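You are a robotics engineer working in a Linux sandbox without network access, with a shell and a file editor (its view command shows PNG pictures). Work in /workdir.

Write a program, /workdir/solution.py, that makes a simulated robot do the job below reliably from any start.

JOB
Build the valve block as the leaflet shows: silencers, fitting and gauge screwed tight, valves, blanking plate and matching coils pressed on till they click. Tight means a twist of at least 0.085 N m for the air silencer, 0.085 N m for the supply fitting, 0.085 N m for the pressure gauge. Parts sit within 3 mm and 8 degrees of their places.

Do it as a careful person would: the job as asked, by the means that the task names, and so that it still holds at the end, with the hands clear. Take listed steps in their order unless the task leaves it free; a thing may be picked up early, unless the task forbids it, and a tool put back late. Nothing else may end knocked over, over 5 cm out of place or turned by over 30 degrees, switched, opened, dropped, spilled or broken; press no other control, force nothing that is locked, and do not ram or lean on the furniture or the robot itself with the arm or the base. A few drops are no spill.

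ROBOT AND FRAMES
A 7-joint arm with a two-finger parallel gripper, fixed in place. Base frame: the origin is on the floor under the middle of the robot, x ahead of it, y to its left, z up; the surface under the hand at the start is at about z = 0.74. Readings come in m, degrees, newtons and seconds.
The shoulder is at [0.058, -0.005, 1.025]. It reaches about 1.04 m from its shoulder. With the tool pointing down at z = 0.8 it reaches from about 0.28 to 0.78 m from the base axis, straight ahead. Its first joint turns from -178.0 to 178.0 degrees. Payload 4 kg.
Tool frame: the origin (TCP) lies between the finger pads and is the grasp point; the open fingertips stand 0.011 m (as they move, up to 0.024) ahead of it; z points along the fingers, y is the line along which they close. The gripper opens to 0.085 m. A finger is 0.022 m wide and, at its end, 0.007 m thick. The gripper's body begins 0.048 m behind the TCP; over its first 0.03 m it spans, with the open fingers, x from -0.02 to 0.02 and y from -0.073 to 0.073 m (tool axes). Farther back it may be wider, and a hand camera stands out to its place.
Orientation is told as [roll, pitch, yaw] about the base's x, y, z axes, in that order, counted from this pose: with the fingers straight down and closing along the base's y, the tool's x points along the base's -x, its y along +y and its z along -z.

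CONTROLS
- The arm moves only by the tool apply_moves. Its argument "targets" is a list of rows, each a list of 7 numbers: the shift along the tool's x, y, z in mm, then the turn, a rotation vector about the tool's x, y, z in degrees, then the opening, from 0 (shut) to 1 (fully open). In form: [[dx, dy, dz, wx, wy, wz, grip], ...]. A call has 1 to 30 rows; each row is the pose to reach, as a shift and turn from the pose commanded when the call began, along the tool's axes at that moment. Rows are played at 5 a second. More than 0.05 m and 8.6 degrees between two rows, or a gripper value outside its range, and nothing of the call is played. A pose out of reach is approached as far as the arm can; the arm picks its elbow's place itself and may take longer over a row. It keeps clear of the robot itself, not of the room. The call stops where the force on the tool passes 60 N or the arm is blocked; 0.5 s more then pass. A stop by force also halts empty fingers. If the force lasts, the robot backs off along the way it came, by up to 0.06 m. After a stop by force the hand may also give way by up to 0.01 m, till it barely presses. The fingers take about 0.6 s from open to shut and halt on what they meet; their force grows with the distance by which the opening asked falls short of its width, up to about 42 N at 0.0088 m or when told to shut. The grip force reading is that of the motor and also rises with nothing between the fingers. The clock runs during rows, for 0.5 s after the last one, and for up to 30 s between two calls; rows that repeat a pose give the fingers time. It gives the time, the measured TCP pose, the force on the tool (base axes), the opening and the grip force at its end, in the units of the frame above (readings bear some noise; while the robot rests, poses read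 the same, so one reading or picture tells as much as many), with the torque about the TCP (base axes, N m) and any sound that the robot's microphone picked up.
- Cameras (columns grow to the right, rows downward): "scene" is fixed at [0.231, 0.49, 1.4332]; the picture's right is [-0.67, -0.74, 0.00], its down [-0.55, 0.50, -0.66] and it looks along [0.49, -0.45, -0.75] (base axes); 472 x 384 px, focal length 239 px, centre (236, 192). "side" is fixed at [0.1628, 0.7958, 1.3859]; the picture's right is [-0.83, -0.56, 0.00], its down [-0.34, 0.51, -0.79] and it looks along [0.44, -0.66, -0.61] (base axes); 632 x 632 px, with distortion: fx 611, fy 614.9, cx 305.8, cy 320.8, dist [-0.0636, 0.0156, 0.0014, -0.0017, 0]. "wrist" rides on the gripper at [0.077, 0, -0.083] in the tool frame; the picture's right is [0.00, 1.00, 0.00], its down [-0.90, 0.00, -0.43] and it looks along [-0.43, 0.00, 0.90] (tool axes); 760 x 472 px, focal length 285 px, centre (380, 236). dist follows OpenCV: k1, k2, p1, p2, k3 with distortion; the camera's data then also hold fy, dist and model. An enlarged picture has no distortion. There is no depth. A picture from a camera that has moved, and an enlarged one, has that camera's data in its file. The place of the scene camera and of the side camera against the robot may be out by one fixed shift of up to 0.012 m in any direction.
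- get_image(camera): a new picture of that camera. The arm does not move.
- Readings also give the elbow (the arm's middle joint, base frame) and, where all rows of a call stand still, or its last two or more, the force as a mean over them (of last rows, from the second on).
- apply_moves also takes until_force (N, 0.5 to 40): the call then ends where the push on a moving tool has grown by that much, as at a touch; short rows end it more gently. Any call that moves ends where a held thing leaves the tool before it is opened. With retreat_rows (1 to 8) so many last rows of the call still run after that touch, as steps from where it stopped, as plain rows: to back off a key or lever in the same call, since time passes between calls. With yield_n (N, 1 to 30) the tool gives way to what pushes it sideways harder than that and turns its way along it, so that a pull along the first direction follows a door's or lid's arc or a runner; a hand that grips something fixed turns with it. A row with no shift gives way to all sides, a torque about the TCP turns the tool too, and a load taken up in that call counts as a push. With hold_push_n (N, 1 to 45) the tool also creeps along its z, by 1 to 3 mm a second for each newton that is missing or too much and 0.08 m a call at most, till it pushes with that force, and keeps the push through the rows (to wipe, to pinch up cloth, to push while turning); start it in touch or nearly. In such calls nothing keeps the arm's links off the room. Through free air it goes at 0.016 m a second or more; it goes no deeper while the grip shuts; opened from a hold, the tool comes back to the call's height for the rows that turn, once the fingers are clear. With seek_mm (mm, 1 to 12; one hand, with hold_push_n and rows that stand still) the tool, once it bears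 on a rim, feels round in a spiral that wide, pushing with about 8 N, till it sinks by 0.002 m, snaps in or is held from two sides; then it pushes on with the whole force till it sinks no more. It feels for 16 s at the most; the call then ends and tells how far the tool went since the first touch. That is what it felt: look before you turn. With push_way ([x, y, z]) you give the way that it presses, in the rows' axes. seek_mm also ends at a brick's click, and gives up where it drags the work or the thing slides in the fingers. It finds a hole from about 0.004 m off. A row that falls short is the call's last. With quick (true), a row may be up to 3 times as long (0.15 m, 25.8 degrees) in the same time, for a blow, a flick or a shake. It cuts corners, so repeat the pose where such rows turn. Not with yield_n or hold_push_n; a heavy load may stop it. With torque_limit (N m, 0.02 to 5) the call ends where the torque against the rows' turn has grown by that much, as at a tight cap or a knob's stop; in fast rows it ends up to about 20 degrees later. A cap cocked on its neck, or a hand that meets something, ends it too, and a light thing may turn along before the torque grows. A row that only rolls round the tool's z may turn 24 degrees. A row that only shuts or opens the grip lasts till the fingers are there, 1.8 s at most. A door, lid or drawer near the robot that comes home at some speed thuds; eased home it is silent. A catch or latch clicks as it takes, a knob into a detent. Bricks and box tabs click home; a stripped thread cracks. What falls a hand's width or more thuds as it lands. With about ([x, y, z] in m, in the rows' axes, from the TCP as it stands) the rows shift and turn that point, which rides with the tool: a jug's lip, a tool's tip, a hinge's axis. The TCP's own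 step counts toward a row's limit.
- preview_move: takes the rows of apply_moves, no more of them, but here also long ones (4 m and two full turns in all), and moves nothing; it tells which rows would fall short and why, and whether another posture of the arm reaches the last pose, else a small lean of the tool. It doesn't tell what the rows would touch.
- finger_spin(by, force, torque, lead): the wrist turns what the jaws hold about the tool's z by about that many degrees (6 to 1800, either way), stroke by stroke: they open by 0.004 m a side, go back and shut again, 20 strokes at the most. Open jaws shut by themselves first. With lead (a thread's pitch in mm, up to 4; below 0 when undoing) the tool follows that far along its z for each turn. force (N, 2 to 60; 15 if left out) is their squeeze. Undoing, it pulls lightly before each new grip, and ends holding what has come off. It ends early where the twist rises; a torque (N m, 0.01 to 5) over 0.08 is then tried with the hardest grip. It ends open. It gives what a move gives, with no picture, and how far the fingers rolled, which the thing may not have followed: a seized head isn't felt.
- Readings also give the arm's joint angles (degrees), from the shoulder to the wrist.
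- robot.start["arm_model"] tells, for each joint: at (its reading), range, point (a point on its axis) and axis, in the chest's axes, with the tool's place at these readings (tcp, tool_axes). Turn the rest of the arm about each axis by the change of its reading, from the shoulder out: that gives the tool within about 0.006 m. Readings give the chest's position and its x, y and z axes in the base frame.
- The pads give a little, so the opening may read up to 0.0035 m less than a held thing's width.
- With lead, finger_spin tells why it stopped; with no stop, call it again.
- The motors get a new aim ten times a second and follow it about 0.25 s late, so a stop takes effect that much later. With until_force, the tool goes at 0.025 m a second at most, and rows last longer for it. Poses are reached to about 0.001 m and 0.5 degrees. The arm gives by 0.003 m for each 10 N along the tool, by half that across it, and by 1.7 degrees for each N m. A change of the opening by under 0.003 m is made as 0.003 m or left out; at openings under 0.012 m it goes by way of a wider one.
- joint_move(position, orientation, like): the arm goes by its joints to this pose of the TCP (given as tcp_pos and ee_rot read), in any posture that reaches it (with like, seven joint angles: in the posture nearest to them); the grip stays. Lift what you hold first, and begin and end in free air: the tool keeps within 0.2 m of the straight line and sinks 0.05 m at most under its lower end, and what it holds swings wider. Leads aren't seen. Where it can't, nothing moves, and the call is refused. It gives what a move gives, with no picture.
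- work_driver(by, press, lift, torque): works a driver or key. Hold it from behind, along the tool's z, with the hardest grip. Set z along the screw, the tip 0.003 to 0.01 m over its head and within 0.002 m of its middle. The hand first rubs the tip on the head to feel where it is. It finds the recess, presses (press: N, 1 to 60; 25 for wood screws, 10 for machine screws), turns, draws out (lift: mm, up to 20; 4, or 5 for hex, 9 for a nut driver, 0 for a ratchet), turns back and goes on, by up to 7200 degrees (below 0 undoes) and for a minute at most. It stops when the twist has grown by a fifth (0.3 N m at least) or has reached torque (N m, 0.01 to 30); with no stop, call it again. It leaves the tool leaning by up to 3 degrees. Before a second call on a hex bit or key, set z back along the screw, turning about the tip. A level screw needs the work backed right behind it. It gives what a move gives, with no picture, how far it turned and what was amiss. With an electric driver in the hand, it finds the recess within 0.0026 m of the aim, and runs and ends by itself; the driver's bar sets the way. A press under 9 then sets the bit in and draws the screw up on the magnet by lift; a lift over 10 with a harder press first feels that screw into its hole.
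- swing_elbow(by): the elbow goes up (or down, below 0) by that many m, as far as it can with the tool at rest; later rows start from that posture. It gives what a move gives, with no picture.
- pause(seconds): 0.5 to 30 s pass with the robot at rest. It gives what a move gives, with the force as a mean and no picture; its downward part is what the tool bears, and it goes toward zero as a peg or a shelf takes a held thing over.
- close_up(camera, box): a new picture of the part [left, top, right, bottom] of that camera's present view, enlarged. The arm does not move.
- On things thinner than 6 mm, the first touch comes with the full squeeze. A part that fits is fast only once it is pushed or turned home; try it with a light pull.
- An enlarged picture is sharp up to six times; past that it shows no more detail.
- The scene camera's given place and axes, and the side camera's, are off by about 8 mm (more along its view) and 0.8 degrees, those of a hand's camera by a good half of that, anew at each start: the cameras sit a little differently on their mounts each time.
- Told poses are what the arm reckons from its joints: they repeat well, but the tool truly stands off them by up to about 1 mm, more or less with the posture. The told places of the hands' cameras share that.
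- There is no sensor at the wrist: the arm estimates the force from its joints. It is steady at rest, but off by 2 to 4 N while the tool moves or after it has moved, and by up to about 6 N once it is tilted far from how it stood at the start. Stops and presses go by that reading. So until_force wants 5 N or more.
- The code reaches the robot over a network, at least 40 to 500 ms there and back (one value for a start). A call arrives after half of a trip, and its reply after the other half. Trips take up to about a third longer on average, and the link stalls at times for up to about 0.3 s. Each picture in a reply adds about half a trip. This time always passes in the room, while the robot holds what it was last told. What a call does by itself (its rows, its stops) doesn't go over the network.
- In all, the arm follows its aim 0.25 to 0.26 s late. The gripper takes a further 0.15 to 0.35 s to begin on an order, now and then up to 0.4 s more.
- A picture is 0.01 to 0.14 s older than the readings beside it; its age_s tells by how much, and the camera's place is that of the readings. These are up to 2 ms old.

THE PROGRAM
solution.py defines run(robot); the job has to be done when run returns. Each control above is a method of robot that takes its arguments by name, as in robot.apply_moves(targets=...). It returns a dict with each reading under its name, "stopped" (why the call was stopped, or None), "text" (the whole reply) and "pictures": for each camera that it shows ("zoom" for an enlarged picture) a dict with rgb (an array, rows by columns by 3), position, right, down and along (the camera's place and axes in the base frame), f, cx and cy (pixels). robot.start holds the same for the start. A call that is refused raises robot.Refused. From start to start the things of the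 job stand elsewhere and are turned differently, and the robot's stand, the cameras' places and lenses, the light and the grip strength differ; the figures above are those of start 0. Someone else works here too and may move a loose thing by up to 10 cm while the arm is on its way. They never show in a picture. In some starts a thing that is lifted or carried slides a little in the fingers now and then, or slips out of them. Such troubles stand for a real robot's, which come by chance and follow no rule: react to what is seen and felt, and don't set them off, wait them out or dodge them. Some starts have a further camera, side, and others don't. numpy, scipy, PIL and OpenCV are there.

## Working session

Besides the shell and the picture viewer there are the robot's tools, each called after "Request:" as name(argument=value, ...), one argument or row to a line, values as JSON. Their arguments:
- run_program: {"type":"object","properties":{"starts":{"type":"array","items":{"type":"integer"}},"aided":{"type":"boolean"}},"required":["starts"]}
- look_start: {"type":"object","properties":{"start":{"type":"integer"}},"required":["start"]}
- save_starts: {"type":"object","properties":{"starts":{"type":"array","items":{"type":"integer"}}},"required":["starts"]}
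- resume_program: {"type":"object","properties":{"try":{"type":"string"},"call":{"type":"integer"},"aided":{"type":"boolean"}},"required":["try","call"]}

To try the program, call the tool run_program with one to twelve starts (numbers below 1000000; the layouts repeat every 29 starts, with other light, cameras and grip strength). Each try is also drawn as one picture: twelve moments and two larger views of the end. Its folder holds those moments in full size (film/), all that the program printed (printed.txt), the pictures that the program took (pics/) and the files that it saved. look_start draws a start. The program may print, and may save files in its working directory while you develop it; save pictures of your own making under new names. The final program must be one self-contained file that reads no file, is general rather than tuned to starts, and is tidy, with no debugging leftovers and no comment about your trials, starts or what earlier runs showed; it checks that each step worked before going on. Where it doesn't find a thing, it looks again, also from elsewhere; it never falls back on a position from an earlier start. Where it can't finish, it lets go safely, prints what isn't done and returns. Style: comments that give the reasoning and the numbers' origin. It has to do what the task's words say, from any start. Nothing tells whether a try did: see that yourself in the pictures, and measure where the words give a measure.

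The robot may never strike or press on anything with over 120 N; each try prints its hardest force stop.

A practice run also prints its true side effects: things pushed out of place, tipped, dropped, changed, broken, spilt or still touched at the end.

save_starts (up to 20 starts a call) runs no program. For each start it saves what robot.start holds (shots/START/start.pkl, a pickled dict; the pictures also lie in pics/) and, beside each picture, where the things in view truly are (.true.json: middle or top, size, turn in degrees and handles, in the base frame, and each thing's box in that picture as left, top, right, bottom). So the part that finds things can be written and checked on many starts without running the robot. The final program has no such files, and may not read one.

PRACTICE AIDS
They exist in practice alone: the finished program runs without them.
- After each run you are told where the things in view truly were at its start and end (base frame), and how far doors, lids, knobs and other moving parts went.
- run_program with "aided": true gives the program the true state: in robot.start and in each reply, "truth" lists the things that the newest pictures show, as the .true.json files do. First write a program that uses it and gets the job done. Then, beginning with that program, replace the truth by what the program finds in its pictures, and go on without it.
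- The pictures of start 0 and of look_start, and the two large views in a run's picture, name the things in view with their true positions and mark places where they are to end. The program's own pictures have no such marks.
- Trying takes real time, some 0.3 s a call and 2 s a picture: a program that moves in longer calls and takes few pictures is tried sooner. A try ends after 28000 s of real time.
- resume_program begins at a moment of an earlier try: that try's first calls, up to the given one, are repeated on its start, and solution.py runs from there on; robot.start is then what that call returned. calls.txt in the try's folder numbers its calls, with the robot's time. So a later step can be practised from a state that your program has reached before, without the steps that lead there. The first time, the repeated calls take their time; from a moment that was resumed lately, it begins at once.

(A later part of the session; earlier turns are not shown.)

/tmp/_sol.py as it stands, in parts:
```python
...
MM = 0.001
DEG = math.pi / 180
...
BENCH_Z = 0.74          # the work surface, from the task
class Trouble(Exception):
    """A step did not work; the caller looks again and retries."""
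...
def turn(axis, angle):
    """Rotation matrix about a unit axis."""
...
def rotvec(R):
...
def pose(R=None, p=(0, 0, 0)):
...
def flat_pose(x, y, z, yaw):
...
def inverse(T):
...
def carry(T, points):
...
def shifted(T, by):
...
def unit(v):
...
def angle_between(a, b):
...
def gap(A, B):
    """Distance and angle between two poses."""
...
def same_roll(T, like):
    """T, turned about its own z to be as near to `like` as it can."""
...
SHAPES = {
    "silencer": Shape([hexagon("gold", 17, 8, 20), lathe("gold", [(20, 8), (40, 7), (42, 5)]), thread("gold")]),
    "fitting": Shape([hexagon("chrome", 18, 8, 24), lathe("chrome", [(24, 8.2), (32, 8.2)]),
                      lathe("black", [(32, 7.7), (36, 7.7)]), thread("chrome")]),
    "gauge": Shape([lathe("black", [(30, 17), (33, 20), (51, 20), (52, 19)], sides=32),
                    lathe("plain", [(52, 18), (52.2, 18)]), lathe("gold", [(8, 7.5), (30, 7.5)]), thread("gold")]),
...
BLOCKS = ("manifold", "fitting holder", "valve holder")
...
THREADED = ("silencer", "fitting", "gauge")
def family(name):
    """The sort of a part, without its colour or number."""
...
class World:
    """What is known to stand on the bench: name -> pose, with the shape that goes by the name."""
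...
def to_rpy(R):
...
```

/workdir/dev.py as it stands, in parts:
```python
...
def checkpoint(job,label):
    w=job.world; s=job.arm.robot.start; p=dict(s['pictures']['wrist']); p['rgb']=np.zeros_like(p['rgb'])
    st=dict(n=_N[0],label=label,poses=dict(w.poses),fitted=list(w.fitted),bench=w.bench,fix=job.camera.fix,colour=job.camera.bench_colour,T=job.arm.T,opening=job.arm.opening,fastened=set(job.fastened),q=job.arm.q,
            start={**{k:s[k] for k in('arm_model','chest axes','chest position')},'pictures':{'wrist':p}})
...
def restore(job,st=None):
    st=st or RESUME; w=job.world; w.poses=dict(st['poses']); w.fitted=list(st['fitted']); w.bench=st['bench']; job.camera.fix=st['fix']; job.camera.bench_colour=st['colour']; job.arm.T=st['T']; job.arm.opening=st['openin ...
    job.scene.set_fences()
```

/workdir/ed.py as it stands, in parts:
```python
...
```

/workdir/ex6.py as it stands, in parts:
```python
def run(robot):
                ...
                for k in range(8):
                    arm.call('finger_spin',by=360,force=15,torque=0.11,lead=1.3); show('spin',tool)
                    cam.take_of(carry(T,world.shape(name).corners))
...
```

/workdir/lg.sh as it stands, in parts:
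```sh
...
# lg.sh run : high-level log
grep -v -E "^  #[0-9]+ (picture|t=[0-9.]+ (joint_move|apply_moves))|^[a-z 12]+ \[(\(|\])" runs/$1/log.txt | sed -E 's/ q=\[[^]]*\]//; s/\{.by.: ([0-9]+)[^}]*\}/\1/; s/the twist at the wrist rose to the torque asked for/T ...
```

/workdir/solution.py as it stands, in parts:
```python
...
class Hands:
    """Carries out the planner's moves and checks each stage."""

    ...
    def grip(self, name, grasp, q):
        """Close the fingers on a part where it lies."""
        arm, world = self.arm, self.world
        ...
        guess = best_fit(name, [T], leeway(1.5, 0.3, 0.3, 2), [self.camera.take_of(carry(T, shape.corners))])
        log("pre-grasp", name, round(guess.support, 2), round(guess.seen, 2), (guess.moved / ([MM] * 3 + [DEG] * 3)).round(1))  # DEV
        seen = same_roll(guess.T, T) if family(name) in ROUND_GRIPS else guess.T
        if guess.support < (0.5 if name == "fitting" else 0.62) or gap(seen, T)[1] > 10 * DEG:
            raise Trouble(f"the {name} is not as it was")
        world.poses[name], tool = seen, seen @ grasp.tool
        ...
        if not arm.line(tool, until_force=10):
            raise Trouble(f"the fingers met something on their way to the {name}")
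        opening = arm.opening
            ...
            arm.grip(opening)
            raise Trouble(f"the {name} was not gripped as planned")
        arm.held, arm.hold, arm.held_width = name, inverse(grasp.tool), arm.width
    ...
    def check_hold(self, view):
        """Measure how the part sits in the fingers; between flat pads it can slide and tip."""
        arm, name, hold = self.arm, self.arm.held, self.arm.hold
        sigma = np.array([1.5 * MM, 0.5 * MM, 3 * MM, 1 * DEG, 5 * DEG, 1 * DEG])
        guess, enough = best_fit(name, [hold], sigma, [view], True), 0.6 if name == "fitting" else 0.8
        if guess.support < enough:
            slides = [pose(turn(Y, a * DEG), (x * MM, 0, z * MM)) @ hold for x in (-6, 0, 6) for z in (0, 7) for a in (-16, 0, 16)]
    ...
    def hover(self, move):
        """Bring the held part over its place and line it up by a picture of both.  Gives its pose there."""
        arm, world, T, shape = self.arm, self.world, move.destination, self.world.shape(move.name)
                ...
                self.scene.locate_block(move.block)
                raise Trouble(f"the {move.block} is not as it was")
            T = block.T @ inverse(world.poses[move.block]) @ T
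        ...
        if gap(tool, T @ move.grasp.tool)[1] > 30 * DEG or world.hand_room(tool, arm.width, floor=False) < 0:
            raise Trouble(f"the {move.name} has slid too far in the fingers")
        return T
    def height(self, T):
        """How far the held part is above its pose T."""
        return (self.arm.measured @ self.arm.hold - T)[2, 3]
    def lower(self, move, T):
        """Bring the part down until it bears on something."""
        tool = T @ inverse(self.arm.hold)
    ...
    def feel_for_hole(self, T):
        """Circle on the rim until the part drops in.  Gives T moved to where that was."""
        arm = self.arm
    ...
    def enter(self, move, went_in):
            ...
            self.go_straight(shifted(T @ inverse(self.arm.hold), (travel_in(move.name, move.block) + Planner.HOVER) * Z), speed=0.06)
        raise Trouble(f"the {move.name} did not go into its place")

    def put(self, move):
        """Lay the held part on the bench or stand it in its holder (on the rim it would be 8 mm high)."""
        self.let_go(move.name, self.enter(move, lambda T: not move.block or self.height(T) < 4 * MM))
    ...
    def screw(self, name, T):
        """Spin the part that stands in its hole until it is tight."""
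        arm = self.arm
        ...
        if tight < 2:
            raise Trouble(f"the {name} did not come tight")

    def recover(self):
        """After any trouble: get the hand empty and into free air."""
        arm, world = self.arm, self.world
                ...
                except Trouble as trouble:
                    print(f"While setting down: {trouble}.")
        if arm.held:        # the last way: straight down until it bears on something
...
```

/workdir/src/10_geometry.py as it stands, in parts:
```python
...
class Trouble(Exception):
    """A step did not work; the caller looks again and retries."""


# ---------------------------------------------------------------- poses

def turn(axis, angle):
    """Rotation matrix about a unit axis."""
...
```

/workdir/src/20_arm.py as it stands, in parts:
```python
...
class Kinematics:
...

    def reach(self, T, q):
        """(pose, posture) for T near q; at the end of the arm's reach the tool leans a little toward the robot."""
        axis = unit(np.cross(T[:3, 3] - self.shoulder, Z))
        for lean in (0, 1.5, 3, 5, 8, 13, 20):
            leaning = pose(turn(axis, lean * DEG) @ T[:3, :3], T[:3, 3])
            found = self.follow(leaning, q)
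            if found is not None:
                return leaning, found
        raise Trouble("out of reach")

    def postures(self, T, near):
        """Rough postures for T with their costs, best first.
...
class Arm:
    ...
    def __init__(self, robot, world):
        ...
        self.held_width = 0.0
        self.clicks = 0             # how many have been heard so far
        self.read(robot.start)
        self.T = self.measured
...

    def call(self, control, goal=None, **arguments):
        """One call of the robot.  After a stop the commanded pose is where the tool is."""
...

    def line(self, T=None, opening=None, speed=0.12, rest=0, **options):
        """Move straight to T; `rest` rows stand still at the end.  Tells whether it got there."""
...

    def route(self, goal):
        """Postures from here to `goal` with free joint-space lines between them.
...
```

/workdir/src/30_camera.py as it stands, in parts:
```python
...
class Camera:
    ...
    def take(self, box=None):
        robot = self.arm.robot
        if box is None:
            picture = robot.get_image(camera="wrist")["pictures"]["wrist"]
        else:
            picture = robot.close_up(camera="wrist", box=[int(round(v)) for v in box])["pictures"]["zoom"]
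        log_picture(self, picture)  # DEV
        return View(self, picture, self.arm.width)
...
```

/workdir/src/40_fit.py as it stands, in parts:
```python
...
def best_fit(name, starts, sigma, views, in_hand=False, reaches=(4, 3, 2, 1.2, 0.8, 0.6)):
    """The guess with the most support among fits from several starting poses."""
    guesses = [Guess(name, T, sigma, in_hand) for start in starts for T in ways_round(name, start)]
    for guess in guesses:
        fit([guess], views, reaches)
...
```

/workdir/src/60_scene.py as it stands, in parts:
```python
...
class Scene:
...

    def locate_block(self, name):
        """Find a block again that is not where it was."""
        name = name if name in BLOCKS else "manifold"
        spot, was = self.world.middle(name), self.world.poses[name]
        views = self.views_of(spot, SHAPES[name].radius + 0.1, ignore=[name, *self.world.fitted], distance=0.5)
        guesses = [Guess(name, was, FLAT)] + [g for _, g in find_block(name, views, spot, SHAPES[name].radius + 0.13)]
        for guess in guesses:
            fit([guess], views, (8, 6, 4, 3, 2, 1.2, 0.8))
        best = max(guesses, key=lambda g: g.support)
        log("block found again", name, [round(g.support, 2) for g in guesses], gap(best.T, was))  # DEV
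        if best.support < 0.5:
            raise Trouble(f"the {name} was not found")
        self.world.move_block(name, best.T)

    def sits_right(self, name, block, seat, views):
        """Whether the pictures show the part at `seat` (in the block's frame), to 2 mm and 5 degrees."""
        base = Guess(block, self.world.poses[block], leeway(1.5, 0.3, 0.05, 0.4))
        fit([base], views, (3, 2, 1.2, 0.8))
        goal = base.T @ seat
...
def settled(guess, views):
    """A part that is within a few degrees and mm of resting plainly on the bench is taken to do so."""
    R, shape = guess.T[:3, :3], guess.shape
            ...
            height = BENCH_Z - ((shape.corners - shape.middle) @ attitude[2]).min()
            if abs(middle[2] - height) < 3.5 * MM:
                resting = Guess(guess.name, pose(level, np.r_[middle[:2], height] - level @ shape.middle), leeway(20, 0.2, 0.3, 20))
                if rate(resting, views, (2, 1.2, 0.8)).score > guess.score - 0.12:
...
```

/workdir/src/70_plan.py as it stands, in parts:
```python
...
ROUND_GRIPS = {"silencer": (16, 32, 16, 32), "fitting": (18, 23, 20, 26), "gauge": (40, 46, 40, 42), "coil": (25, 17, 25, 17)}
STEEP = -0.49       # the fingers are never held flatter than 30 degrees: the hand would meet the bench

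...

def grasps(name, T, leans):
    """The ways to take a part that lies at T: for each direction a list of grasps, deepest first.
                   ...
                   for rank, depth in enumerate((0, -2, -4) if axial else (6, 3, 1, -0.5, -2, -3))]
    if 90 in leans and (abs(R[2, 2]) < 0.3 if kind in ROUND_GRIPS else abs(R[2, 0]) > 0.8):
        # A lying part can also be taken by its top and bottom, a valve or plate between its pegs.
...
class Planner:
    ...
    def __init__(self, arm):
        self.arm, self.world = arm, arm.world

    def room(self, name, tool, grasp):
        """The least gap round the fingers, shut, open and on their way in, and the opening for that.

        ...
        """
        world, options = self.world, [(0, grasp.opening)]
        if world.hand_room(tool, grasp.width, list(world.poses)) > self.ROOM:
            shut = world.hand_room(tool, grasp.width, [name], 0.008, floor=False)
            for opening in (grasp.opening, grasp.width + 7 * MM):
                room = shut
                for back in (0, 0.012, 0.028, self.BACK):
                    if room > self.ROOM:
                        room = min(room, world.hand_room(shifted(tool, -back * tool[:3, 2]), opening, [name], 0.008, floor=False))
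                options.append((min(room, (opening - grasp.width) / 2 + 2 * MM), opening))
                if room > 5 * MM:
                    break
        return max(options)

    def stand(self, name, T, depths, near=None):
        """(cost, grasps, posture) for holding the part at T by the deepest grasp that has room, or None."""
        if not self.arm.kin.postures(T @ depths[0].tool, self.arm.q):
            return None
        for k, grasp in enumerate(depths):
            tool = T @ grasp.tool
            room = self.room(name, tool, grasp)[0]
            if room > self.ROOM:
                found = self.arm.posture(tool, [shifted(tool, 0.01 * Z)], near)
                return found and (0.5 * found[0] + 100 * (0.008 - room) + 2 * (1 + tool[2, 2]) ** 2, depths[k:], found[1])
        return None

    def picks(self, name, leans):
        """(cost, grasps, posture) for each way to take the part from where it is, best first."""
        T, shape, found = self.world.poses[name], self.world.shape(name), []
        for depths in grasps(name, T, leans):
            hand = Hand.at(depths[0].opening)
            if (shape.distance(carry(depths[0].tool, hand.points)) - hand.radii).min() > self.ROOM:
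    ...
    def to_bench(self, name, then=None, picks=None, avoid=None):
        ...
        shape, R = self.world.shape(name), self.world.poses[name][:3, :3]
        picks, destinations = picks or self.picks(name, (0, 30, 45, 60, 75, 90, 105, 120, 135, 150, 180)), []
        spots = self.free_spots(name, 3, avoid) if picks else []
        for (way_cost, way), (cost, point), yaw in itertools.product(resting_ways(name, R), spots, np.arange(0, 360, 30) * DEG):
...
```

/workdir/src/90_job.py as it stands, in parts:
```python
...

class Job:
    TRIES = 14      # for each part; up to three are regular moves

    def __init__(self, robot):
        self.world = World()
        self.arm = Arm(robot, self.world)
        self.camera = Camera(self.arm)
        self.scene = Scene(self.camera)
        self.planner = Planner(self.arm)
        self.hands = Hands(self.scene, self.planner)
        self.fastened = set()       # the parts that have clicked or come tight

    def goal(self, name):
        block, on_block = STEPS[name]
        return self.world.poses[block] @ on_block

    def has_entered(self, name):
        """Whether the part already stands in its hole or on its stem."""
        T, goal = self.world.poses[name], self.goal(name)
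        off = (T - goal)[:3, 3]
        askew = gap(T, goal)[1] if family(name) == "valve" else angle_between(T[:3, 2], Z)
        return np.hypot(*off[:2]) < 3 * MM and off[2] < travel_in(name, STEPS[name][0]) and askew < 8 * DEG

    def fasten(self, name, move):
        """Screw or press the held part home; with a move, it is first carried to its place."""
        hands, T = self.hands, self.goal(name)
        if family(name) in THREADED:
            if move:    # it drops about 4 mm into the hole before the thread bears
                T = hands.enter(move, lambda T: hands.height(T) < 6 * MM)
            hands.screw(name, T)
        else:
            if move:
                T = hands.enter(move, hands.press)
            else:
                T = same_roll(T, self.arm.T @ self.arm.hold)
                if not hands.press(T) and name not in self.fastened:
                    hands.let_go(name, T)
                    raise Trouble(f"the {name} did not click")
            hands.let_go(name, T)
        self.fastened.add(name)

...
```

```bash
cd /workdir && python3 - <<'EOF'
from lib import *
j=job_at('012_start0',466); n='yellow valve'; a=j.arm; w=j.world
v=views_near('012_start0',475)[0]; w.poses[n]=v.rec['poses'][n]
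a.q=np.radians([-2,50,15,65,-30,50,-117])
m=j.planner.next_move(n,j.goal(n),'manifold'); print(np.degrees(m.pick).round(), np.degrees(m.place).round(), m.block)
tool=w.poses[n]@m.grasp.tool
a.q=a.kin.follow(shifted(tool,.03*Z),m.pick); a.held=n; a.hold=inverse(m.grasp.tool); a.width=.076; del w.poses[n]
T,q=a.kin.reach(shifted(m.destination@m.grasp.tool,.02*Z),m.place)
print(a.room(a.q),a.room(q))
old=a.is_free
def spy(way,A,B,ends):
    worst=(1,)
    for i,(q0,q1) in enumerate(zip(way,way[1:])):
        for s in np.linspace(0,1,12)[1:]:
            q=q0+(q1-q0)*s; p=a.kin.forward(q)[0][:3,3]
            need=min(0.02,*(room-2*MM+.2*np.linalg.norm(p-e) for room,e in zip(ends,(A,B))))
            r=a.room(q)
            if r-need<worst[0]: worst=(r-need,i,len(way),round(s,2),round(r,4),p.round(3),[k for k in w.poses if a.room(q,[k])>r])
    print(worst); return old(way,A,B,ends)
a.is_free=spy
try: print(len(a.route(q)))
except Trouble as t: print(t)
EOF
```

```text
[  -2.   65.   16.   65.  -63.   23. -116.] [  23.   71.   16.   57.   36.   73. -123.] valve holder
0.020977758456862644 0.01199990888991899
(np.float64(-0.028505010106950956), 0, 3, np.float64(0.45), np.float64(-0.0085), array([ 0.832, -0.029,  0.781]), ['leaflet'])
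(np.float64(-0.0247144143964315), 1, 5, np.float64(0.36), np.float64(-0.0047), array([ 0.84 , -0.034,  0.81 ]), ['leaflet'])
(np.float64(-0.019216777523192907), 1, 5, np.float64(0.36), np.float64(0.0008), array([ 0.84 , -0.035,  0.839]), ['leaflet'])
(np.float64(-0.010372338235218893), 1, 5, np.float64(0.36), np.float64(0.0096), array([ 0.839, -0.037,  0.877]), ['leaflet'])
(np.float64(-0.0031638996954089886), 1, 5, np.float64(0.27), np.float64(0.0168), array([ 0.817, -0.053,  0.832]), ['leaflet'])
(np.float64(-0.00022394489961106642), 0, 5, np.float64(0.45), np.float64(0.0198), array([ 0.868, -0.079,  0.846]), ['leaflet'])
(np.float64(-0.0008547735446064013), 0, 5, np.float64(0.36), np.float64(0.0191), array([ 0.871, -0.078,  0.85 ]), ['leaflet'])
(np.float64(0.00011138442944695973), 0, 5, np.float64(0.55), np.float64(0.0201), array([ 0.867, -0.08 ,  0.846]), ['leaflet'])
4
```

```bash
cd /workdir
python3 - <<'EOF'
from ed import *
# ---- arm
sub(10,'''    """A step did not work; the caller looks again and retries."""
''','''    """A step did not work; the caller looks again and retries."""


class Refusal(Trouble):
    """The robot refused a call; nothing has moved."""
''')
between(20,'    def reach(self, T, q):','    def postures(','''    def reach(self, T, q):
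        """(pose, posture) for T near q, or None; at the ends of the arm's reach the tool leans a little."""
        axis = unit(np.cross(T[:3, 3] - self.shoulder, Z))
        for lean in (0, 1.5, 3, -3, 5, 8, -8, 13, 20):
            leaning = pose(turn(axis, lean * DEG) @ T[:3, :3], T[:3, 3])
            found = self.follow(leaning, q)
            if found is not None:
                return leaning, found
        return None

''')
sub(20,'''        self.clicks = 0             # how many have been heard so far
''','''        self.clicked = False        # whether a click was heard since the last grip
''')
between(20,'    def call(self, control','    def line(','''    def ask(self, control, **arguments):
        """One call of the robot.  Any reply may tell of a click."""
        try:
            reply = getattr(self.robot, control)(**arguments)
        except self.robot.Refused as refusal:
            log("REFUSED", control, {k: np.round(v, 2).tolist() for k, v in arguments.items() if k in ("position", "like")}, refusal)  # DEV
            raise Refusal(f"{control} was refused: {refusal}") from None
        self.clicked |= any(line.startswith("heard") and ("snap" in line or "click" in line) for line in reply["text"].split("\\n"))
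        return reply

    def call(self, control, goal=None, **arguments):
        """A call that moves the arm.  Tells whether it got to `goal`; after a stop it stays where it is."""
        reply = self.ask(control, **arguments)
        self.read(reply)
        cut_short = goal is None or reply["stopped"] or "out of reach" in reply["text"]
        self.T = self.measured if cut_short else goal
        log_call(control, arguments, reply, goal)  # DEV
        if self.held and self.width < self.held_width - 8 * MM:
            name, self.held = self.held, None
            self.world.poses[name] = flat_pose(*self.measured[:2, 3], BENCH_Z, 0)       # where to start looking
            raise Trouble(f"the {name} slipped out of the fingers")
        return not cut_short and gap(goal, self.measured)[0] < 5 * MM

    def swing(self, T, q):
        """Go by the joints to the pose T in the posture q."""
        return self.call("joint_move", T, position=T[:3, 3].tolist(), orientation=to_rpy(T[:3, :3]), like=np.degrees(q).tolist())

    def relax(self):
        """Stop pushing: a steady push leaves the commanded pose centimetres ahead of the tool."""
        self.swing(self.measured, self.q)

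''')
between(20,'    def route(self, goal):',None,'''    def route(self, goal, pull, lift, room):
        """Postures from here to `goal` with `room` round the joint-space lines between them, or None.

        The tool keeps near a straight line, drawn toward the robot by `pull` and raised by `lift`.
        """
        a, b = (self.kin.forward(q)[0][:3, 3] for q in (self.q, goal))
        count = math.ceil(max(np.abs(goal - self.q).max() / (50 * DEG), np.linalg.norm(b - a) / 0.2, 2 if pull else 1))
        way = [self.q]
        for k in range(count + 1):
            s = k / count
            q, p = self.q * (1 - s) + goal * s, a * (1 - s) + b * s
            p = p + Z * max(0, min(a[2], b[2]) + lift - p[2])
            if 0 < k < count:
                p = p - unit(p * [1, 1, 0]) * min(pull, max(0, np.hypot(*p[:2]) - 0.45))
            T = self.kin.forward(q)[0]
            if 0 < k < count or p[2] > T[2, 3] + 0.01:
                tries = (self.kin.follow(pose(T[:3, :3], p - unit(p * [1, 1, 0]) * back), q) for back in (0, 0.04, 0.1))
                way.append(next((found for found in tries if found is not None), q))
        way.append(goal)
        # Near an end that has less room itself, less will do.
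        ends = [(min(0.7 * least, least) - MM, end) for least, end in ((self.room(self.q), a), (self.room(goal), b))]
        for q0, q1 in zip(way, way[1:]):
            for s in np.linspace(0, 1, 2 + int(np.abs(q1 - q0) @ [30, 30, 20, 20, 10, 10, 4]))[1:]:
                q = q0 + (q1 - q0) * s
                p = self.kin.forward(q)[0][:3, 3]
                if self.room(q) < min(room, *(least + 10 * room * np.linalg.norm(p - end) for least, end in ends)):
                    return None
        return way[1:]

    def travel(self, T, q):
        """Go to the pose T in the posture q through free air.

        Low ways come first, so that a part that slips falls a short way and onto the bench.
        """
        detours = ((0, 0), (0, 0.03), (0, 0.06), (0, 0.1), (0.1, 0.05), (0.1, 0.12), (0, 0.16), (0.2, 0.1), (0.2, 0.2),
                   (0.1, 0.3), (0.3, 0.3))
        for room, (pull, lift) in itertools.product((0.02, 0.008), detours) if self.room(q) > -MM else ():
            way = self.route(q, pull, lift, room)
            try:
                for k, step in enumerate(way or ()):
                    if not self.swing(T if k == len(way) - 1 else self.kin.forward(step)[0], step):
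                        raise Trouble("the arm was stopped on its way")
            except Refusal:
                continue
            if way:
                return
        raise Trouble("there is no free way for the arm")
''')
sub(30,'''        robot = self.arm.robot
        if box is None:
            picture = robot.get_image(camera="wrist")["pictures"]["wrist"]
        else:
            picture = robot.close_up(camera="wrist", box=[int(round(v)) for v in box])["pictures"]["zoom"]
''','''        if box is None:
            picture = self.arm.ask("get_image", camera="wrist")["pictures"]["wrist"]
        else:
            picture = self.arm.ask("close_up", camera="wrist", box=[int(round(v)) for v in box])["pictures"]["zoom"]
''')
# ---- fit
sub(40,'''    guesses = [Guess(name, T, sigma, in_hand) for start in starts for T in ways_round(name, start)]
''','''    turns = 1 if in_hand and family(name) == "valve" else 2       # it cannot turn end for end between the pads
    guesses = [Guess(name, T, sigma, in_hand) for start in starts for T in ways_round(name, start)[:turns]]
''')
# ---- scene
between(60,'    def locate_block(self, name):','    def sits_right','''    def locate_block(self, name):
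        """Measure a block's place afresh, since pushing and screwing shift it.  Gives the pictures taken."""
        world, name = self.world, name if name in BLOCKS else "manifold"
        for reach, count in ((0.02, 1), (0.13, 2)):
            spot, was, size = world.middle(name), world.poses[name], SHAPES[name].radius + reach
            views = self.views_of(spot, size, count, [name, *world.fitted], 0.33 + reach)
            guesses = [Guess(name, was, FLAT)] + [g for _, g in find_block(name, views, spot, size + 0.01)]
            for guess in guesses:
                fit([guess], views, (6, 4, 3, 2, 1.2, 0.8))
            # Of two poses that look alike, the one that is turned less from the last is the likelier.
            best = max(guesses, key=lambda g: g.support - 0.05 * gap(g.T, was)[1])
            log("block found", name, [round(g.support, 2) for g in guesses], round(best.seen, 2), round(gap(best.T, was)[0] / MM, 1), round(gap(best.T, was)[1] / DEG, 1))  # DEV
            if best.support > (0.65 if count == 1 else 0.5):
                world.move_block(name, best.T)
                return views
        raise Trouble(f"the {name} was not found")

''')
sub(60,'''    """A part that is within a few degrees and mm of resting plainly on the bench is taken to do so."""''','''    """A part that is within a few degrees and mm of resting plainly on the bench or in a holder is taken to do so."""''')
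sub(60,'''            if abs(middle[2] - height) < 3.5 * MM:
''','''            if up[2] > 0.99 and middle[2] > height + 3.5 * MM:      # a holder's holes end 7 mm above the bench
                height += 7 * MM
            if abs(middle[2] - height) < 3.5 * MM:
''')
# ---- planner
between(70,'def grasps(name, T, leans):','    if 90 in leans and','''def grasps(name, T, leans, awkward):
    """The ways to take a part that lies at T: for each direction a list of grasps, deepest first.

    A lean is the angle between the fingers and the part's axis; 0 takes it from its top.  The
    awkward ways, for a round part in a corner, have one finger lower than the other.
    """
    R, kind = T[:3, :3], family(name)
    if kind in ROUND_GRIPS:
        top_width, from_above, side_width, from_side = ROUND_GRIPS[kind]
        if abs(R[2, 2]) > 0.95:
            ways = [(turn(Z, a * DEG) @ Y, top_width, 0, from_side, 0) for a in range(0, 180, 30 if kind != "fitting" else 60)]
        else:
            rolls = (0, -12, 12, -24, 24, -36, 36, -50, 50) if awkward else (0, -20, 20) if kind == "gauge" else (0,)
            stations = [(side_width, from_side)] + ([SECOND_GRIPS[kind]] if awkward else [])
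            ways = [(turn(Z, a * DEG) @ unit(np.cross(Z, R[2])), width, 0, z, 0.03 * abs(a)) for a in rolls for width, z in stations]
    else:
        from_above = z = 27 if kind == "valve" else 22
        ways = [(X, 20, 0, z, 0), (X, 20, -7, z, 0.1), (X, 20, 7, z, 0.1), (Y, 76, 0, z, 0.3)]
    for (closing, width, y, from_side, cost), lean, sign, flip in itertools.product(ways, leans, (1, -1), (1, -1)):
        approach, axial = turn(closing, sign * lean * DEG) @ -Z, lean in (0, 180)
        if approach @ R[2] < STEEP and not (axial and sign < 0) and (lean == 0 or y == 0):
            tips = (from_side if lean else from_above) - 10 * math.cos(lean * DEG)
            if lean <= 60 and kind != "coil":       # the 22 mm wide tips have to clear the holder
                tips = max(tips, 12 + 11 * math.sin(lean * DEG))
            deeper = approach if axial else unit(approach * [1, 1, 0])
            yield [Grasp.by_tips(y * Y + tips * Z + depth * deeper, approach, flip * closing, width, cost + 0.04 * rank)
                   for rank, depth in enumerate((0, -2, -4) if axial else (6, 3, 1, -0.5, -2, -3))]
''')
sub(70,'''STEEP = -0.49''','''SECOND_GRIPS = {"silencer": (18, 14), "fitting": (20, 14), "gauge": (15, 14), "coil": (25, 9)}      # width and height lower down
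STEEP = -0.49''')
sub(70,'''        self.arm, self.world = arm, arm.world

    def room(''','''        self.arm, self.world = arm, arm.world
        self.tried = []     # tool poses used for the present part; a retry is to differ from them

    def room(''')
between(70,'        world, options = self.world, [(0, grasp.opening)]','    def picks(','''        world, options = self.world, [(0, grasp.opening)]
        if world.hand_room(tool, grasp.width, list(world.poses)) > self.ROOM:
            shut = world.hand_room(tool, grasp.width, [name], 0.008, floor=False)
            for opening in (grasp.opening, grasp.width + 7 * MM):
                room = shut if world.hand_room(tool, opening, list(world.poses)) > MM else 0
                for back in (0, 0.012, 0.028, self.BACK):
                    if room > self.ROOM:
                        room = min(room, world.hand_room(shifted(tool, -back * tool[:3, 2]), opening, [name], 0.008, floor=False))
                options.append((min(room, (opening - grasp.width) / 2 + 2 * MM), opening))
                if room > 5 * MM:
                    break
        return max(options)

    def stand(self, name, T, depths, near=None):
        """(cost, grasps, posture) for holding the part at T by the deepest grasp that has room, or None."""
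        if not self.arm.kin.postures(T @ depths[0].tool, self.arm.q):
            return None
        for k, grasp in enumerate(depths):
            tool = T @ grasp.tool
            room, opening = self.room(name, tool, grasp)
            if room > self.ROOM:
                found = self.arm.posture(tool, [shifted(tool, 0.01 * Z)], near)
                way_in = found and self.arm.kin.reach(shifted(tool, -self.BACK * tool[:3, 2]), found[1])
                if not way_in or self.world.hand_room(way_in[0], opening, [name]) < self.ROOM:
                    return None
                repeats = sum(d < 0.012 and a < 12 * DEG for d, a in (gap(tool, other) for other in self.tried))
                return 0.5 * found[0] + 100 * (0.008 - room) + 2 * (1 + tool[2, 2]) ** 2 + repeats, depths[k:], found[1]
        return None

''')
sub(70,'def picks(self, name, leans):','def picks(self, name, leans, awkward=False):')
sub(70,'for depths in grasps(name, T, leans):','for depths in grasps(name, T, leans, awkward):')
sub(70,'''        picks, destinations = picks or self.picks(name, (0, 30, 45, 60, 75, 90, 105, 120, 135, 150, 180)), []
''','''        leans = (0, 30, 45, 60, 75, 90, 105, 120, 135, 150, 180)
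        picks, destinations = picks or self.picks(name, leans) or self.picks(name, leans, awkward=True), []
''')
EOF
cat > src/80_hands.py <<'EOF'


# ---------------------------------------------------------------- picking, placing and fastening

# The task asks for 0.085 N m.  The fingers begin to slip on the silencer's cone at 0.2 to 0.3 N m.
TORQUE = 0.15
PITCH = 1.3                 # mm; a G 1/4 thread has 1.34
PUSHES = (22, 32, 42)       # N; push fits take up to 30, and the force reading may be off by 6


class Hands:
    """Carries out the planner's moves and checks each stage."""

    def __init__(self, scene, planner):
        self.scene, self.planner = scene, planner
        self.camera, self.arm, self.world = scene.camera, scene.arm, scene.world

    def go_near(self, T, q):
        found = self.arm.kin.reach(T, q)
        if not found:
            raise Trouble("the place is out of reach")
        self.arm.travel(*found)

    def go_straight(self, T, **options):
        return self.arm.line((self.arm.kin.reach(T, self.arm.q) or [T])[0], **options)

    def back_off(self, by, **options):
        return self.go_straight(shifted(self.arm.T, by), **options)

    def grip(self, name, grasp, q):
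        """Close the fingers on a part where it lies."""
        arm, world = self.arm, self.world
        shape, T = world.shape(name), world.poses[name]
        tool = T @ grasp.tool
        back = -Planner.BACK * tool[:3, 2]
        self.planner.tried.append(tool)
        arm.grip(self.planner.room(name, tool, grasp)[1])
        self.go_near(shifted(tool, back), q)
        # A last look, from the very posture of the grasp: it may have been moved in the meantime.
        guess = best_fit(name, [T], leeway(1.5, 0.1, 0.1, 2), [self.camera.take_of(carry(T, shape.corners))])
        log("pre-grasp", name, round(guess.support, 2), round(guess.seen, 2), (guess.moved / ([MM] * 3 + [DEG] * 3)).round(1))  # DEV
        seen = same_roll(guess.T, T) if family(name) in ROUND_GRIPS else guess.T
        if guess.support < (0.5 if name == "fitting" else 0.62) or gap(seen, T)[1] > 10 * DEG:
            raise Trouble(f"the {name} is not as it was")
        world.poses[name], tool = seen, seen @ grasp.tool
        self.go_straight(shifted(tool, 0.5 * back))
        if not arm.line(tool, until_force=10):
            raise Trouble(f"the fingers met something on their way to the {name}")
        opening = arm.opening
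        arm.grip(0)
        if not -5 * MM < arm.width - grasp.width < 3 * MM:      # the pads give by up to 3.5 mm
            arm.grip(opening)
            raise Trouble(f"the {name} was not gripped as planned")
        arm.held, arm.hold, arm.held_width, arm.clicked = name, inverse(grasp.tool), arm.width, False
        del world.poses[name]

    def pick(self, move):
        self.grip(move.name, move.grasp, move.pick)
        self.back_off(0.03 * Z, speed=0.06)

    def check_hold(self, view):
        """Measure how the part sits in the fingers; between flat pads it can slide and tip.

        One picture tells depth and tilt only to about 2 mm and 2 degrees.  The grasp itself is surer
        than that, so the picture's word on these is taken only where it differs by more.
        """
        arm, name, hold = self.arm, self.arm.held, self.arm.hold
        sigma = np.array([1.5 * MM, 1.5 * MM, 3 * MM, 0.1 * DEG, 5 * DEG, 0.1 * DEG])
        firm = best_fit(name, [hold], leeway(1.5, 0.02, 0.02, 0.02), [view], True)
        free = best_fit(name, [hold], sigma, [view], True)
        if free.support < (0.6 if name == "fitting" else 0.8):
            slides = [pose(turn(Y, a * DEG), (x * MM, 0, z * MM)) @ hold for x in (-6, 0, 6) for z in (0, 7) for a in (-16, 0, 16)]
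            free = max(free, best_fit(name, slides, 2 * sigma, [view], True), key=lambda g: g.support)
        firm_hold, free_hold = (same_roll(g.T, hold) if family(name) in ROUND_GRIPS else g.T for g in (firm, free))
        off, askew = gap(firm_hold, free_hold)
        has_slid = free.support > firm.support + 0.15 or free.support > firm.support and (off > 3 * MM or askew > 3 * DEG)
        arm.hold = view.hold = free_hold if has_slid else firm_hold
        log("hold", name, "SLID" if has_slid else "", round(firm.support, 2), round(free.support, 2), round(free.seen, 2), ((firm_hold - hold)[:3, 3] / MM).round(1), ((free_hold - hold)[:3, 3] / MM).round(1), (rotvec(free_hold[:3, :3] @ hold[:3, :3].T) / DEG).round(1))  # DEV

    def hover(self, move):
        """Bring the held part over its place and line it up by a picture of both.  Gives its pose there."""
        arm, world, shape = self.arm, self.world, self.world.shape(move.name)
        above = (travel_in(move.name, move.block) + Planner.HOVER) * Z
        for _ in range(3):
            T = move.destination
            self.go_near(shifted(T @ inverse(arm.hold), above), move.place)
            view = self.camera.take_of(np.vstack([carry(arm.T @ arm.hold, shape.corners), carry(T, shape.corners)]),
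                                       0.03 if move.block else 0.008)
            self.check_hold(view)
            if not move.block:
                break
            was = world.poses[move.block]
            block = Guess(move.block, was, leeway(1.5, 0.02, 0.02, 0.3))
            fit([block], [view], (3, 2, 1.2, 0.8))
            log("block", move.block, round(block.support, 2), round(block.seen, 2), (block.moved / ([MM] * 3 + [DEG] * 3)).round(1))  # DEV
            if block.support > 0.5:
                T = block.T @ inverse(was) @ T
                break
            self.scene.locate_block(move.block)
            move.destination = world.poses[move.block] @ inverse(was) @ T
            if gap(move.destination, T)[0] < 1.5 * MM:      # it is where it was, only hard to see from above
                self.go_near(shifted(move.destination @ inverse(arm.hold), above), move.place)
                break
        else:
            raise Trouble(f"the {move.block} is not as it was")
        tool = T @ inverse(arm.hold)
        self.planner.tried.append(tool)
        if gap(tool, T @ move.grasp.tool)[1] > 30 * DEG or world.hand_room(tool, arm.width, floor=False) < 0:
            raise Trouble(f"the {move.name} has slid too far in the fingers")
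        return T

    def height(self, T):
        """How far the held part is above its pose T."""
        return (self.arm.measured @ self.arm.hold - T)[2, 3]

    def lower(self, move, T):
        """Bring the part down until it bears on something."""
        tool = T @ inverse(self.arm.hold)
        self.go_straight(shifted(tool, (travel_in(move.name, move.block) + 4 * MM) * Z))
        self.arm.line(shifted(tool, -0.5 * MM * Z), until_force=7)
        log("lowered", move.name, move.block, round(self.height(T) / MM, 1))  # DEV

    def push_down(self, force, rows, **options):
        self.arm.line(rest=rows, hold_push_n=force, push_way=(-self.arm.T[2, :3]).tolist(), **options)

    def feel_for_hole(self, T):
        """Circle on the rim until the part drops in.  Gives T moved to where that was."""
        arm = self.arm
        self.push_down(10, 2, seek_mm=4)
        arm.relax()
        log("felt", round(self.height(T) / MM, 1), ((arm.measured @ arm.hold - T)[:2, 3] / MM).round(1))  # DEV
        return shifted(T, (arm.measured @ arm.hold - T)[:3, 3] * [1, 1, 0])

    def let_go(self, name, T):
        arm = self.arm
        arm.held, self.world.poses[name] = None, T
        arm.grip(self.planner.room(name, arm.T, Grasp(None, arm.held_width))[1])
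        self.back_off(-Planner.BACK * arm.T[:3, 2])

    def enter(self, move, went_in):
        """Bring the held part to its place, by sight and then by feel.  Gives its pose there.

        `went_in` tries and tells whether it is in.
        """
        for _ in range(3):
            T = self.hover(move)
            self.lower(move, T)
            if went_in(T):
                return T
            T = self.feel_for_hole(T)
            if went_in(T):
                return T
            self.go_straight(shifted(T @ inverse(self.arm.hold), (travel_in(move.name, move.block) + Planner.HOVER) * Z), speed=0.06)
            self.scene.locate_block(move.block) if False else None  # DEV
        raise Trouble(f"the {move.name} did not go into its place")

    def put(self, move):
        """Lay the held part on the bench or stand it in its holder (on the rim it would be 8 mm high)."""
        self.let_go(move.name, self.enter(move, lambda T: not move.block or self.height(T) < 4 * MM))

    def press(self, T):
        """Push the held part home, harder each time, until it clicks.  Tells whether it is fast."""
        arm, limit = self.arm, 12 * MM
        for force in PUSHES:
            if not arm.clicked and self.height(T) < limit:
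                self.push_down(force, 10)
                log("pressed", arm.held, force, round(self.height(T) / MM, 1), arm.force, arm.clicked)  # DEV
                arm.relax()
            limit = 5.5 * MM        # what has not begun to go in stands on a rim; more force is no use there
        return arm.clicked or self.height(T) < 2 * MM and self.resists_pull()

    def resists_pull(self):
        """A light pull: aiming 6 mm higher pulls with some 5 N, less than the manifold weighs."""
        arm, before = self.arm, self.arm.measured
        arm.line(shifted(before, 6 * MM * Z), speed=0.02, rest=3)
        rise = (arm.measured - before)[2, 3]
        log("pulled", round(rise / MM, 1), arm.force)  # DEV
        arm.line(before, speed=0.02)
        return rise < 2.5 * MM

    def screw(self, name, T):
        """Spin the part that stands in its hole until it is tight."""
        arm = self.arm
        arm.held, self.world.poses[name] = None, T
        tight = 0
        for by in (1440, 360, 360, 360, 360):       # it takes about three turns
            arm.call("finger_spin", by=by, force=15, torque=TORQUE, lead=PITCH)
            arm.opening = arm.width
            tight += "torque asked for" in (arm.reply["stopped"] or "")
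            if tight == 2:      # the second try shows that the first stop was the seat
                break
        log("screwed", name, tight, round(self.height(T) / MM, 1))  # DEV
        self.back_off(-Planner.BACK * arm.T[:3, 2])
        if tight < 2:
            raise Trouble(f"the {name} did not come tight")

    def recover(self):
        """After any trouble: get the hand empty and into free air."""
        arm, world = self.arm, self.world
        if arm.held and arm.clicked:        # it is fast, and lifting it would lift the manifold
            self.let_go(arm.held, arm.T @ arm.hold)
        for _ in range(2):
            if arm.held:
                try:
                    self.back_off(0.03 * Z, speed=0.06)
                    move = self.planner.set_down()
                    if move:
                        self.put(move)
                except Trouble as trouble:
                    print(f"While setting down: {trouble}.")
                    log("TROUBLE setting down", trouble)  # DEV
        if arm.held:        # the last way: straight down until it bears on something
            name, arm.held = arm.held, None
            arm.line(pose(arm.T[:3, :3], np.r_[arm.T[:2, 3], BENCH_Z]), until_force=6)
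            self.let_go(name, arm.T @ arm.hold)
        if world.hand_room(arm.T, arm.width) < 0.012:
            self.back_off(-Planner.BACK * arm.T[:3, 2])
EOF
python3 - <<'EOF'
from ed import *
sub(80,'''            self.scene.locate_block(move.block) if False else None  # DEV
''','')
between(90,'class Job:',None,'''class Job:
    TRIES = 14      # for each part; up to three are regular moves

    def __init__(self, robot):
        self.world = World()
        self.arm = Arm(robot, self.world)
        self.camera = Camera(self.arm)
        self.scene = Scene(self.camera)
        self.planner = Planner(self.arm)
        self.hands = Hands(self.scene, self.planner)
        self.fastened = set()       # the parts that have clicked or come tight

    def goal(self, name):
        block, on_block = STEPS[name]
        return self.world.poses[block] @ on_block

    def has_entered(self, name):
        """Whether the part already stands in its hole or on its stem."""
        T, goal = self.world.poses[name], self.goal(name)
        off = (T - goal)[:3, 3]
        askew = gap(T, goal)[1] if family(name) == "valve" else angle_between(T[:3, 2], Z)
        return np.hypot(*off[:2]) < 3 * MM and off[2] < travel_in(name, STEPS[name][0]) and askew < 8 * DEG

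    def fasten(self, name, move):
        """Screw or press the held part home; with a move, it is first carried to its place."""
        hands, T = self.hands, same_roll(self.goal(name), self.arm.T @ self.arm.hold)
        if family(name) in THREADED:
            if move:    # it drops about 4 mm into the hole before the thread bears
                T = hands.enter(move, lambda T: hands.height(T) < 6.2 * MM)
            hands.screw(name, T)
        else:
            if move:
                T = hands.enter(move, hands.press)
            elif not hands.press(T):
                raise Trouble(f"the {name} did not click")
            hands.let_go(name, T)
        self.fastened.add(name)

    def inspect(self, name):
        """Look at a fastened part from where the hand is and from higher up, and if in doubt from two more sides."""
        world, shape = self.world, self.world.shape(name)
        world.poses[name] = self.goal(name)
        world.fitted.append(name)
        try:
            views = [self.camera.take_of(carry(self.goal(name), shape.corners), 0.03)] + self.scene.locate_block("manifold")
            if not self.scene.sits_right(name, *STEPS[name], views):
                views = self.scene.views_of(world.middle(name), shape.radius + 0.05, ignore=[name])
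                if not self.scene.sits_right(name, *STEPS[name], views):
                    raise Trouble(f"the {name} does not sit right")
        except Trouble:
            world.fitted.remove(name)
            raise

    def advance(self, name):
        """Look for the part and make one move toward fitting it."""
        block = STEPS[name][0]
        self.scene.locate(name)
        log("== at", name, self.world.middle(name), round(angle_between(self.world.poses[name][:3, 2], Z) / DEG))  # DEV
        if self.has_entered(name):
            picks = self.planner.picks(name, [0])
            if not picks:
                raise Trouble(f"there is no room to take the {name}")
            self.hands.grip(name, picks[0][1][0], picks[0][2])
            move = None
        else:
            move = self.planner.next_move(name, self.goal(name), block)
            if move.name != name:       # a neighbour is in the way
                self.scene.locate(move.name)
                move = self.planner.to_bench(move.name, avoid=self.world.middle(name)) or move
            log("== move", move.name, "->", move.block, "cost", round(move.cost, 1), "lean", round(angle_between(move.grasp.tool[:3, 2], -Z) / DEG), "w", round(move.grasp.width / MM), move.destination[:3, 3])  # DEV
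            self.hands.pick(move)
            if move.block != block:
                self.hands.put(move)
                return
        self.fasten(name, move)
        self.inspect(name)

    def fit_part(self, name):
        troubles, self.planner.tried = 0, []
        for _ in range(self.TRIES):
            checkpoint(self, name)  # DEV
            try:
                if troubles:        # something round it may not be as it is thought to be
                    self.scene.locate_block("manifold")
                if troubles >= 3:
                    troubles = 0
                    self.scene.search(self.scene.scan())
                self.advance(name)
                if name in self.world.fitted:
                    return
            except Trouble as trouble:
                log("TROUBLE", trouble)  # DEV
                reason, troubles = trouble, troubles + 1
                self.hands.recover()
        raise Trouble(f"the {name} could not be fitted" + (f" ({reason})" if troubles else ""))

    def doubtful(self):
        """The parts that do not sit right, seen from three sides and, if need be, from close by."""
        scene, world = self.scene, self.world
        views = scene.views_of(world.middle("manifold"), 0.12, 3, ["manifold", *world.fitted], 0.4)
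        return [name for name in STEPS if not scene.sits_right(name, *STEPS[name], views)
                and not scene.sits_right(name, *STEPS[name], scene.views_of(world.middle(name), 0.07, ignore=[name]))]

    def build(self):
        """Fit the parts in their order, check the whole, and go over what the check finds."""
        for _ in range(2):
            for name in STEPS:
                if name not in self.world.fitted:
                    self.fit_part(name)
            checkpoint(self, "final")  # DEV
            doubtful = self.doubtful()
            log("== final", doubtful)  # DEV
            self.world.fitted = [name for name in self.world.fitted if name not in doubtful]
            if not doubtful:
                return


def run(robot):
    robot = _Resumed(robot) if RESUME else robot  # DEV
    job = Job(robot)
    job.scene.survey = (lambda: restore(job)) if RESUME else job.scene.survey  # DEV
    try:
        job.scene.survey()
        job.build()
    except Trouble as trouble:
        print(f"Giving up: {trouble}.")
    missing = [name for name in STEPS if name not in job.world.fitted]
    print("Not done: " + ", ".join(missing) if missing else "The valve block is built.")
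''')
EOF
python3 build.py; grep -n "heard" runs/011_start26/log.txt | head -3 | cut -c1-300; cat t2.py
```

```text
2011 lines
from lib import *
import lib; lib.log=lambda *a:0
for n in map(int,sys.argv[1:]):
    w,a,c,V=setup(n); w.bench,w.poses,c.bench_colour,G=pickle.load(open(f'close008_{n}.pkl','rb')); Scene(c).set_fences()
    for k in PARTS:
        T=w.poses[k]
        if 'coil' in k: T=flat_pose(*T[:2,3],.74,0)
        low=carry(T,w.shape(k).corners)[:,2].min()
        w.poses[k]=shifted(T,Z*(.74-low)) if low<.7415 else T
    P=Planner(a)
    for name,(block,S) in STEPS.items():
        goal=w.poses[block]@S; t=time.time(); out=[]
        for k in range(5):
            try: m=P.next_move(name,goal,block)
            except Trouble as e: out.append('NONE'); break
            out.append(f'{m.name if m.name!=name else ""}>{m.block} {m.cost:.1f} {angle_between(m.grasp.tool[:3,2],-Z)/DEG:.0f}'); w.poses[m.name]=m.destination
            if m.block==block: break
        print(n,name,out,round(time.time()-t,1))
        w.poses[name]=goal; w.fitted.append(name)grep: runs/011_start26/log.txt: No such file or directory
```

```bash
cd /workdir && python3 - <<'EOF'
from ed import *
sub(90,'''        self.fastened = set()       # the parts that have clicked or come tight
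''','')
sub(90,'''        self.fastened.add(name)
''','')
sub('dev.py',"fastened=set(job.fastened),","")
sub('dev.py',"; job.fastened=set(st['fastened'])","")
EOF
python3 build.py; python3 t2.py 5 | cut -c1-150; python3 - <<'EOF'
from lib import *
for run,k,n in (('012_start14',212,'gauge'),('012_start26',441,'yellow valve')):
    j=job_at(run,k); t=time.time()
    try:
        m=j.planner.next_move(n,j.goal(n),'manifold'); print(m.block,m.cost,m.grasp.width,np.degrees(m.pick).round(),(j.world.poses[n]@m.grasp.tool).round(2))
    except Trouble as e: print(e)
    print(time.time()-t)
EOF
```

```text
2009 lines
5 silencer 1 ['>fitting holder 1.4 60', '>manifold 0.1 0'] 1.8
5 silencer 2 ['>fitting holder 1.4 52', '>manifold 0.1 0'] 1.7
5 fitting ['>fitting holder 2.3 52', '>manifold 0.7 0'] 5.1
5 gauge ['>fitting holder 1.9 52', '>manifold 0.1 0'] 2.0
5 blue valve ['>valve holder 2.3 38', '>manifold 0.7 0'] 1.8
5 red valve ['>valve holder 2.9 45', '>manifold 0.8 0'] 1.6
5 yellow valve ['>valve holder 2.7 45', '>manifold 0.8 0'] 2.1
5 plate ['>manifold 0.9 0'] 0.2
5 blue coil ['>blue valve 0.3 0'] 0.3
5 red coil ['>red valve 0.4 0'] 0.3
5 yellow coil ['>yellow valve 0.4 0'] 0.3
None 2.6385467076023543 0.015 [ 35.  83.  -0.  11.  28.  88. -35.] [[ 0.97 -0.03  0.25  0.74]
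 [ 0.08 -0.91 -0.4   0.3 ]
 [ 0.24  0.41 -0.88  0.78]
 [ 0.    0.    0.    1.  ]]
7.694685697555542
valve holder 3.4924454137869905 0.076 [  3.  45.  -0. 136.  31. -39.   1.] [[ 0.65  0.56  0.51  0.51]
 [ 0.45 -0.83  0.35  0.12]
 [ 0.62  0.   -0.79  0.76]
 [ 0.    0.    0.    1.  ]]
1.9351933002471924
```

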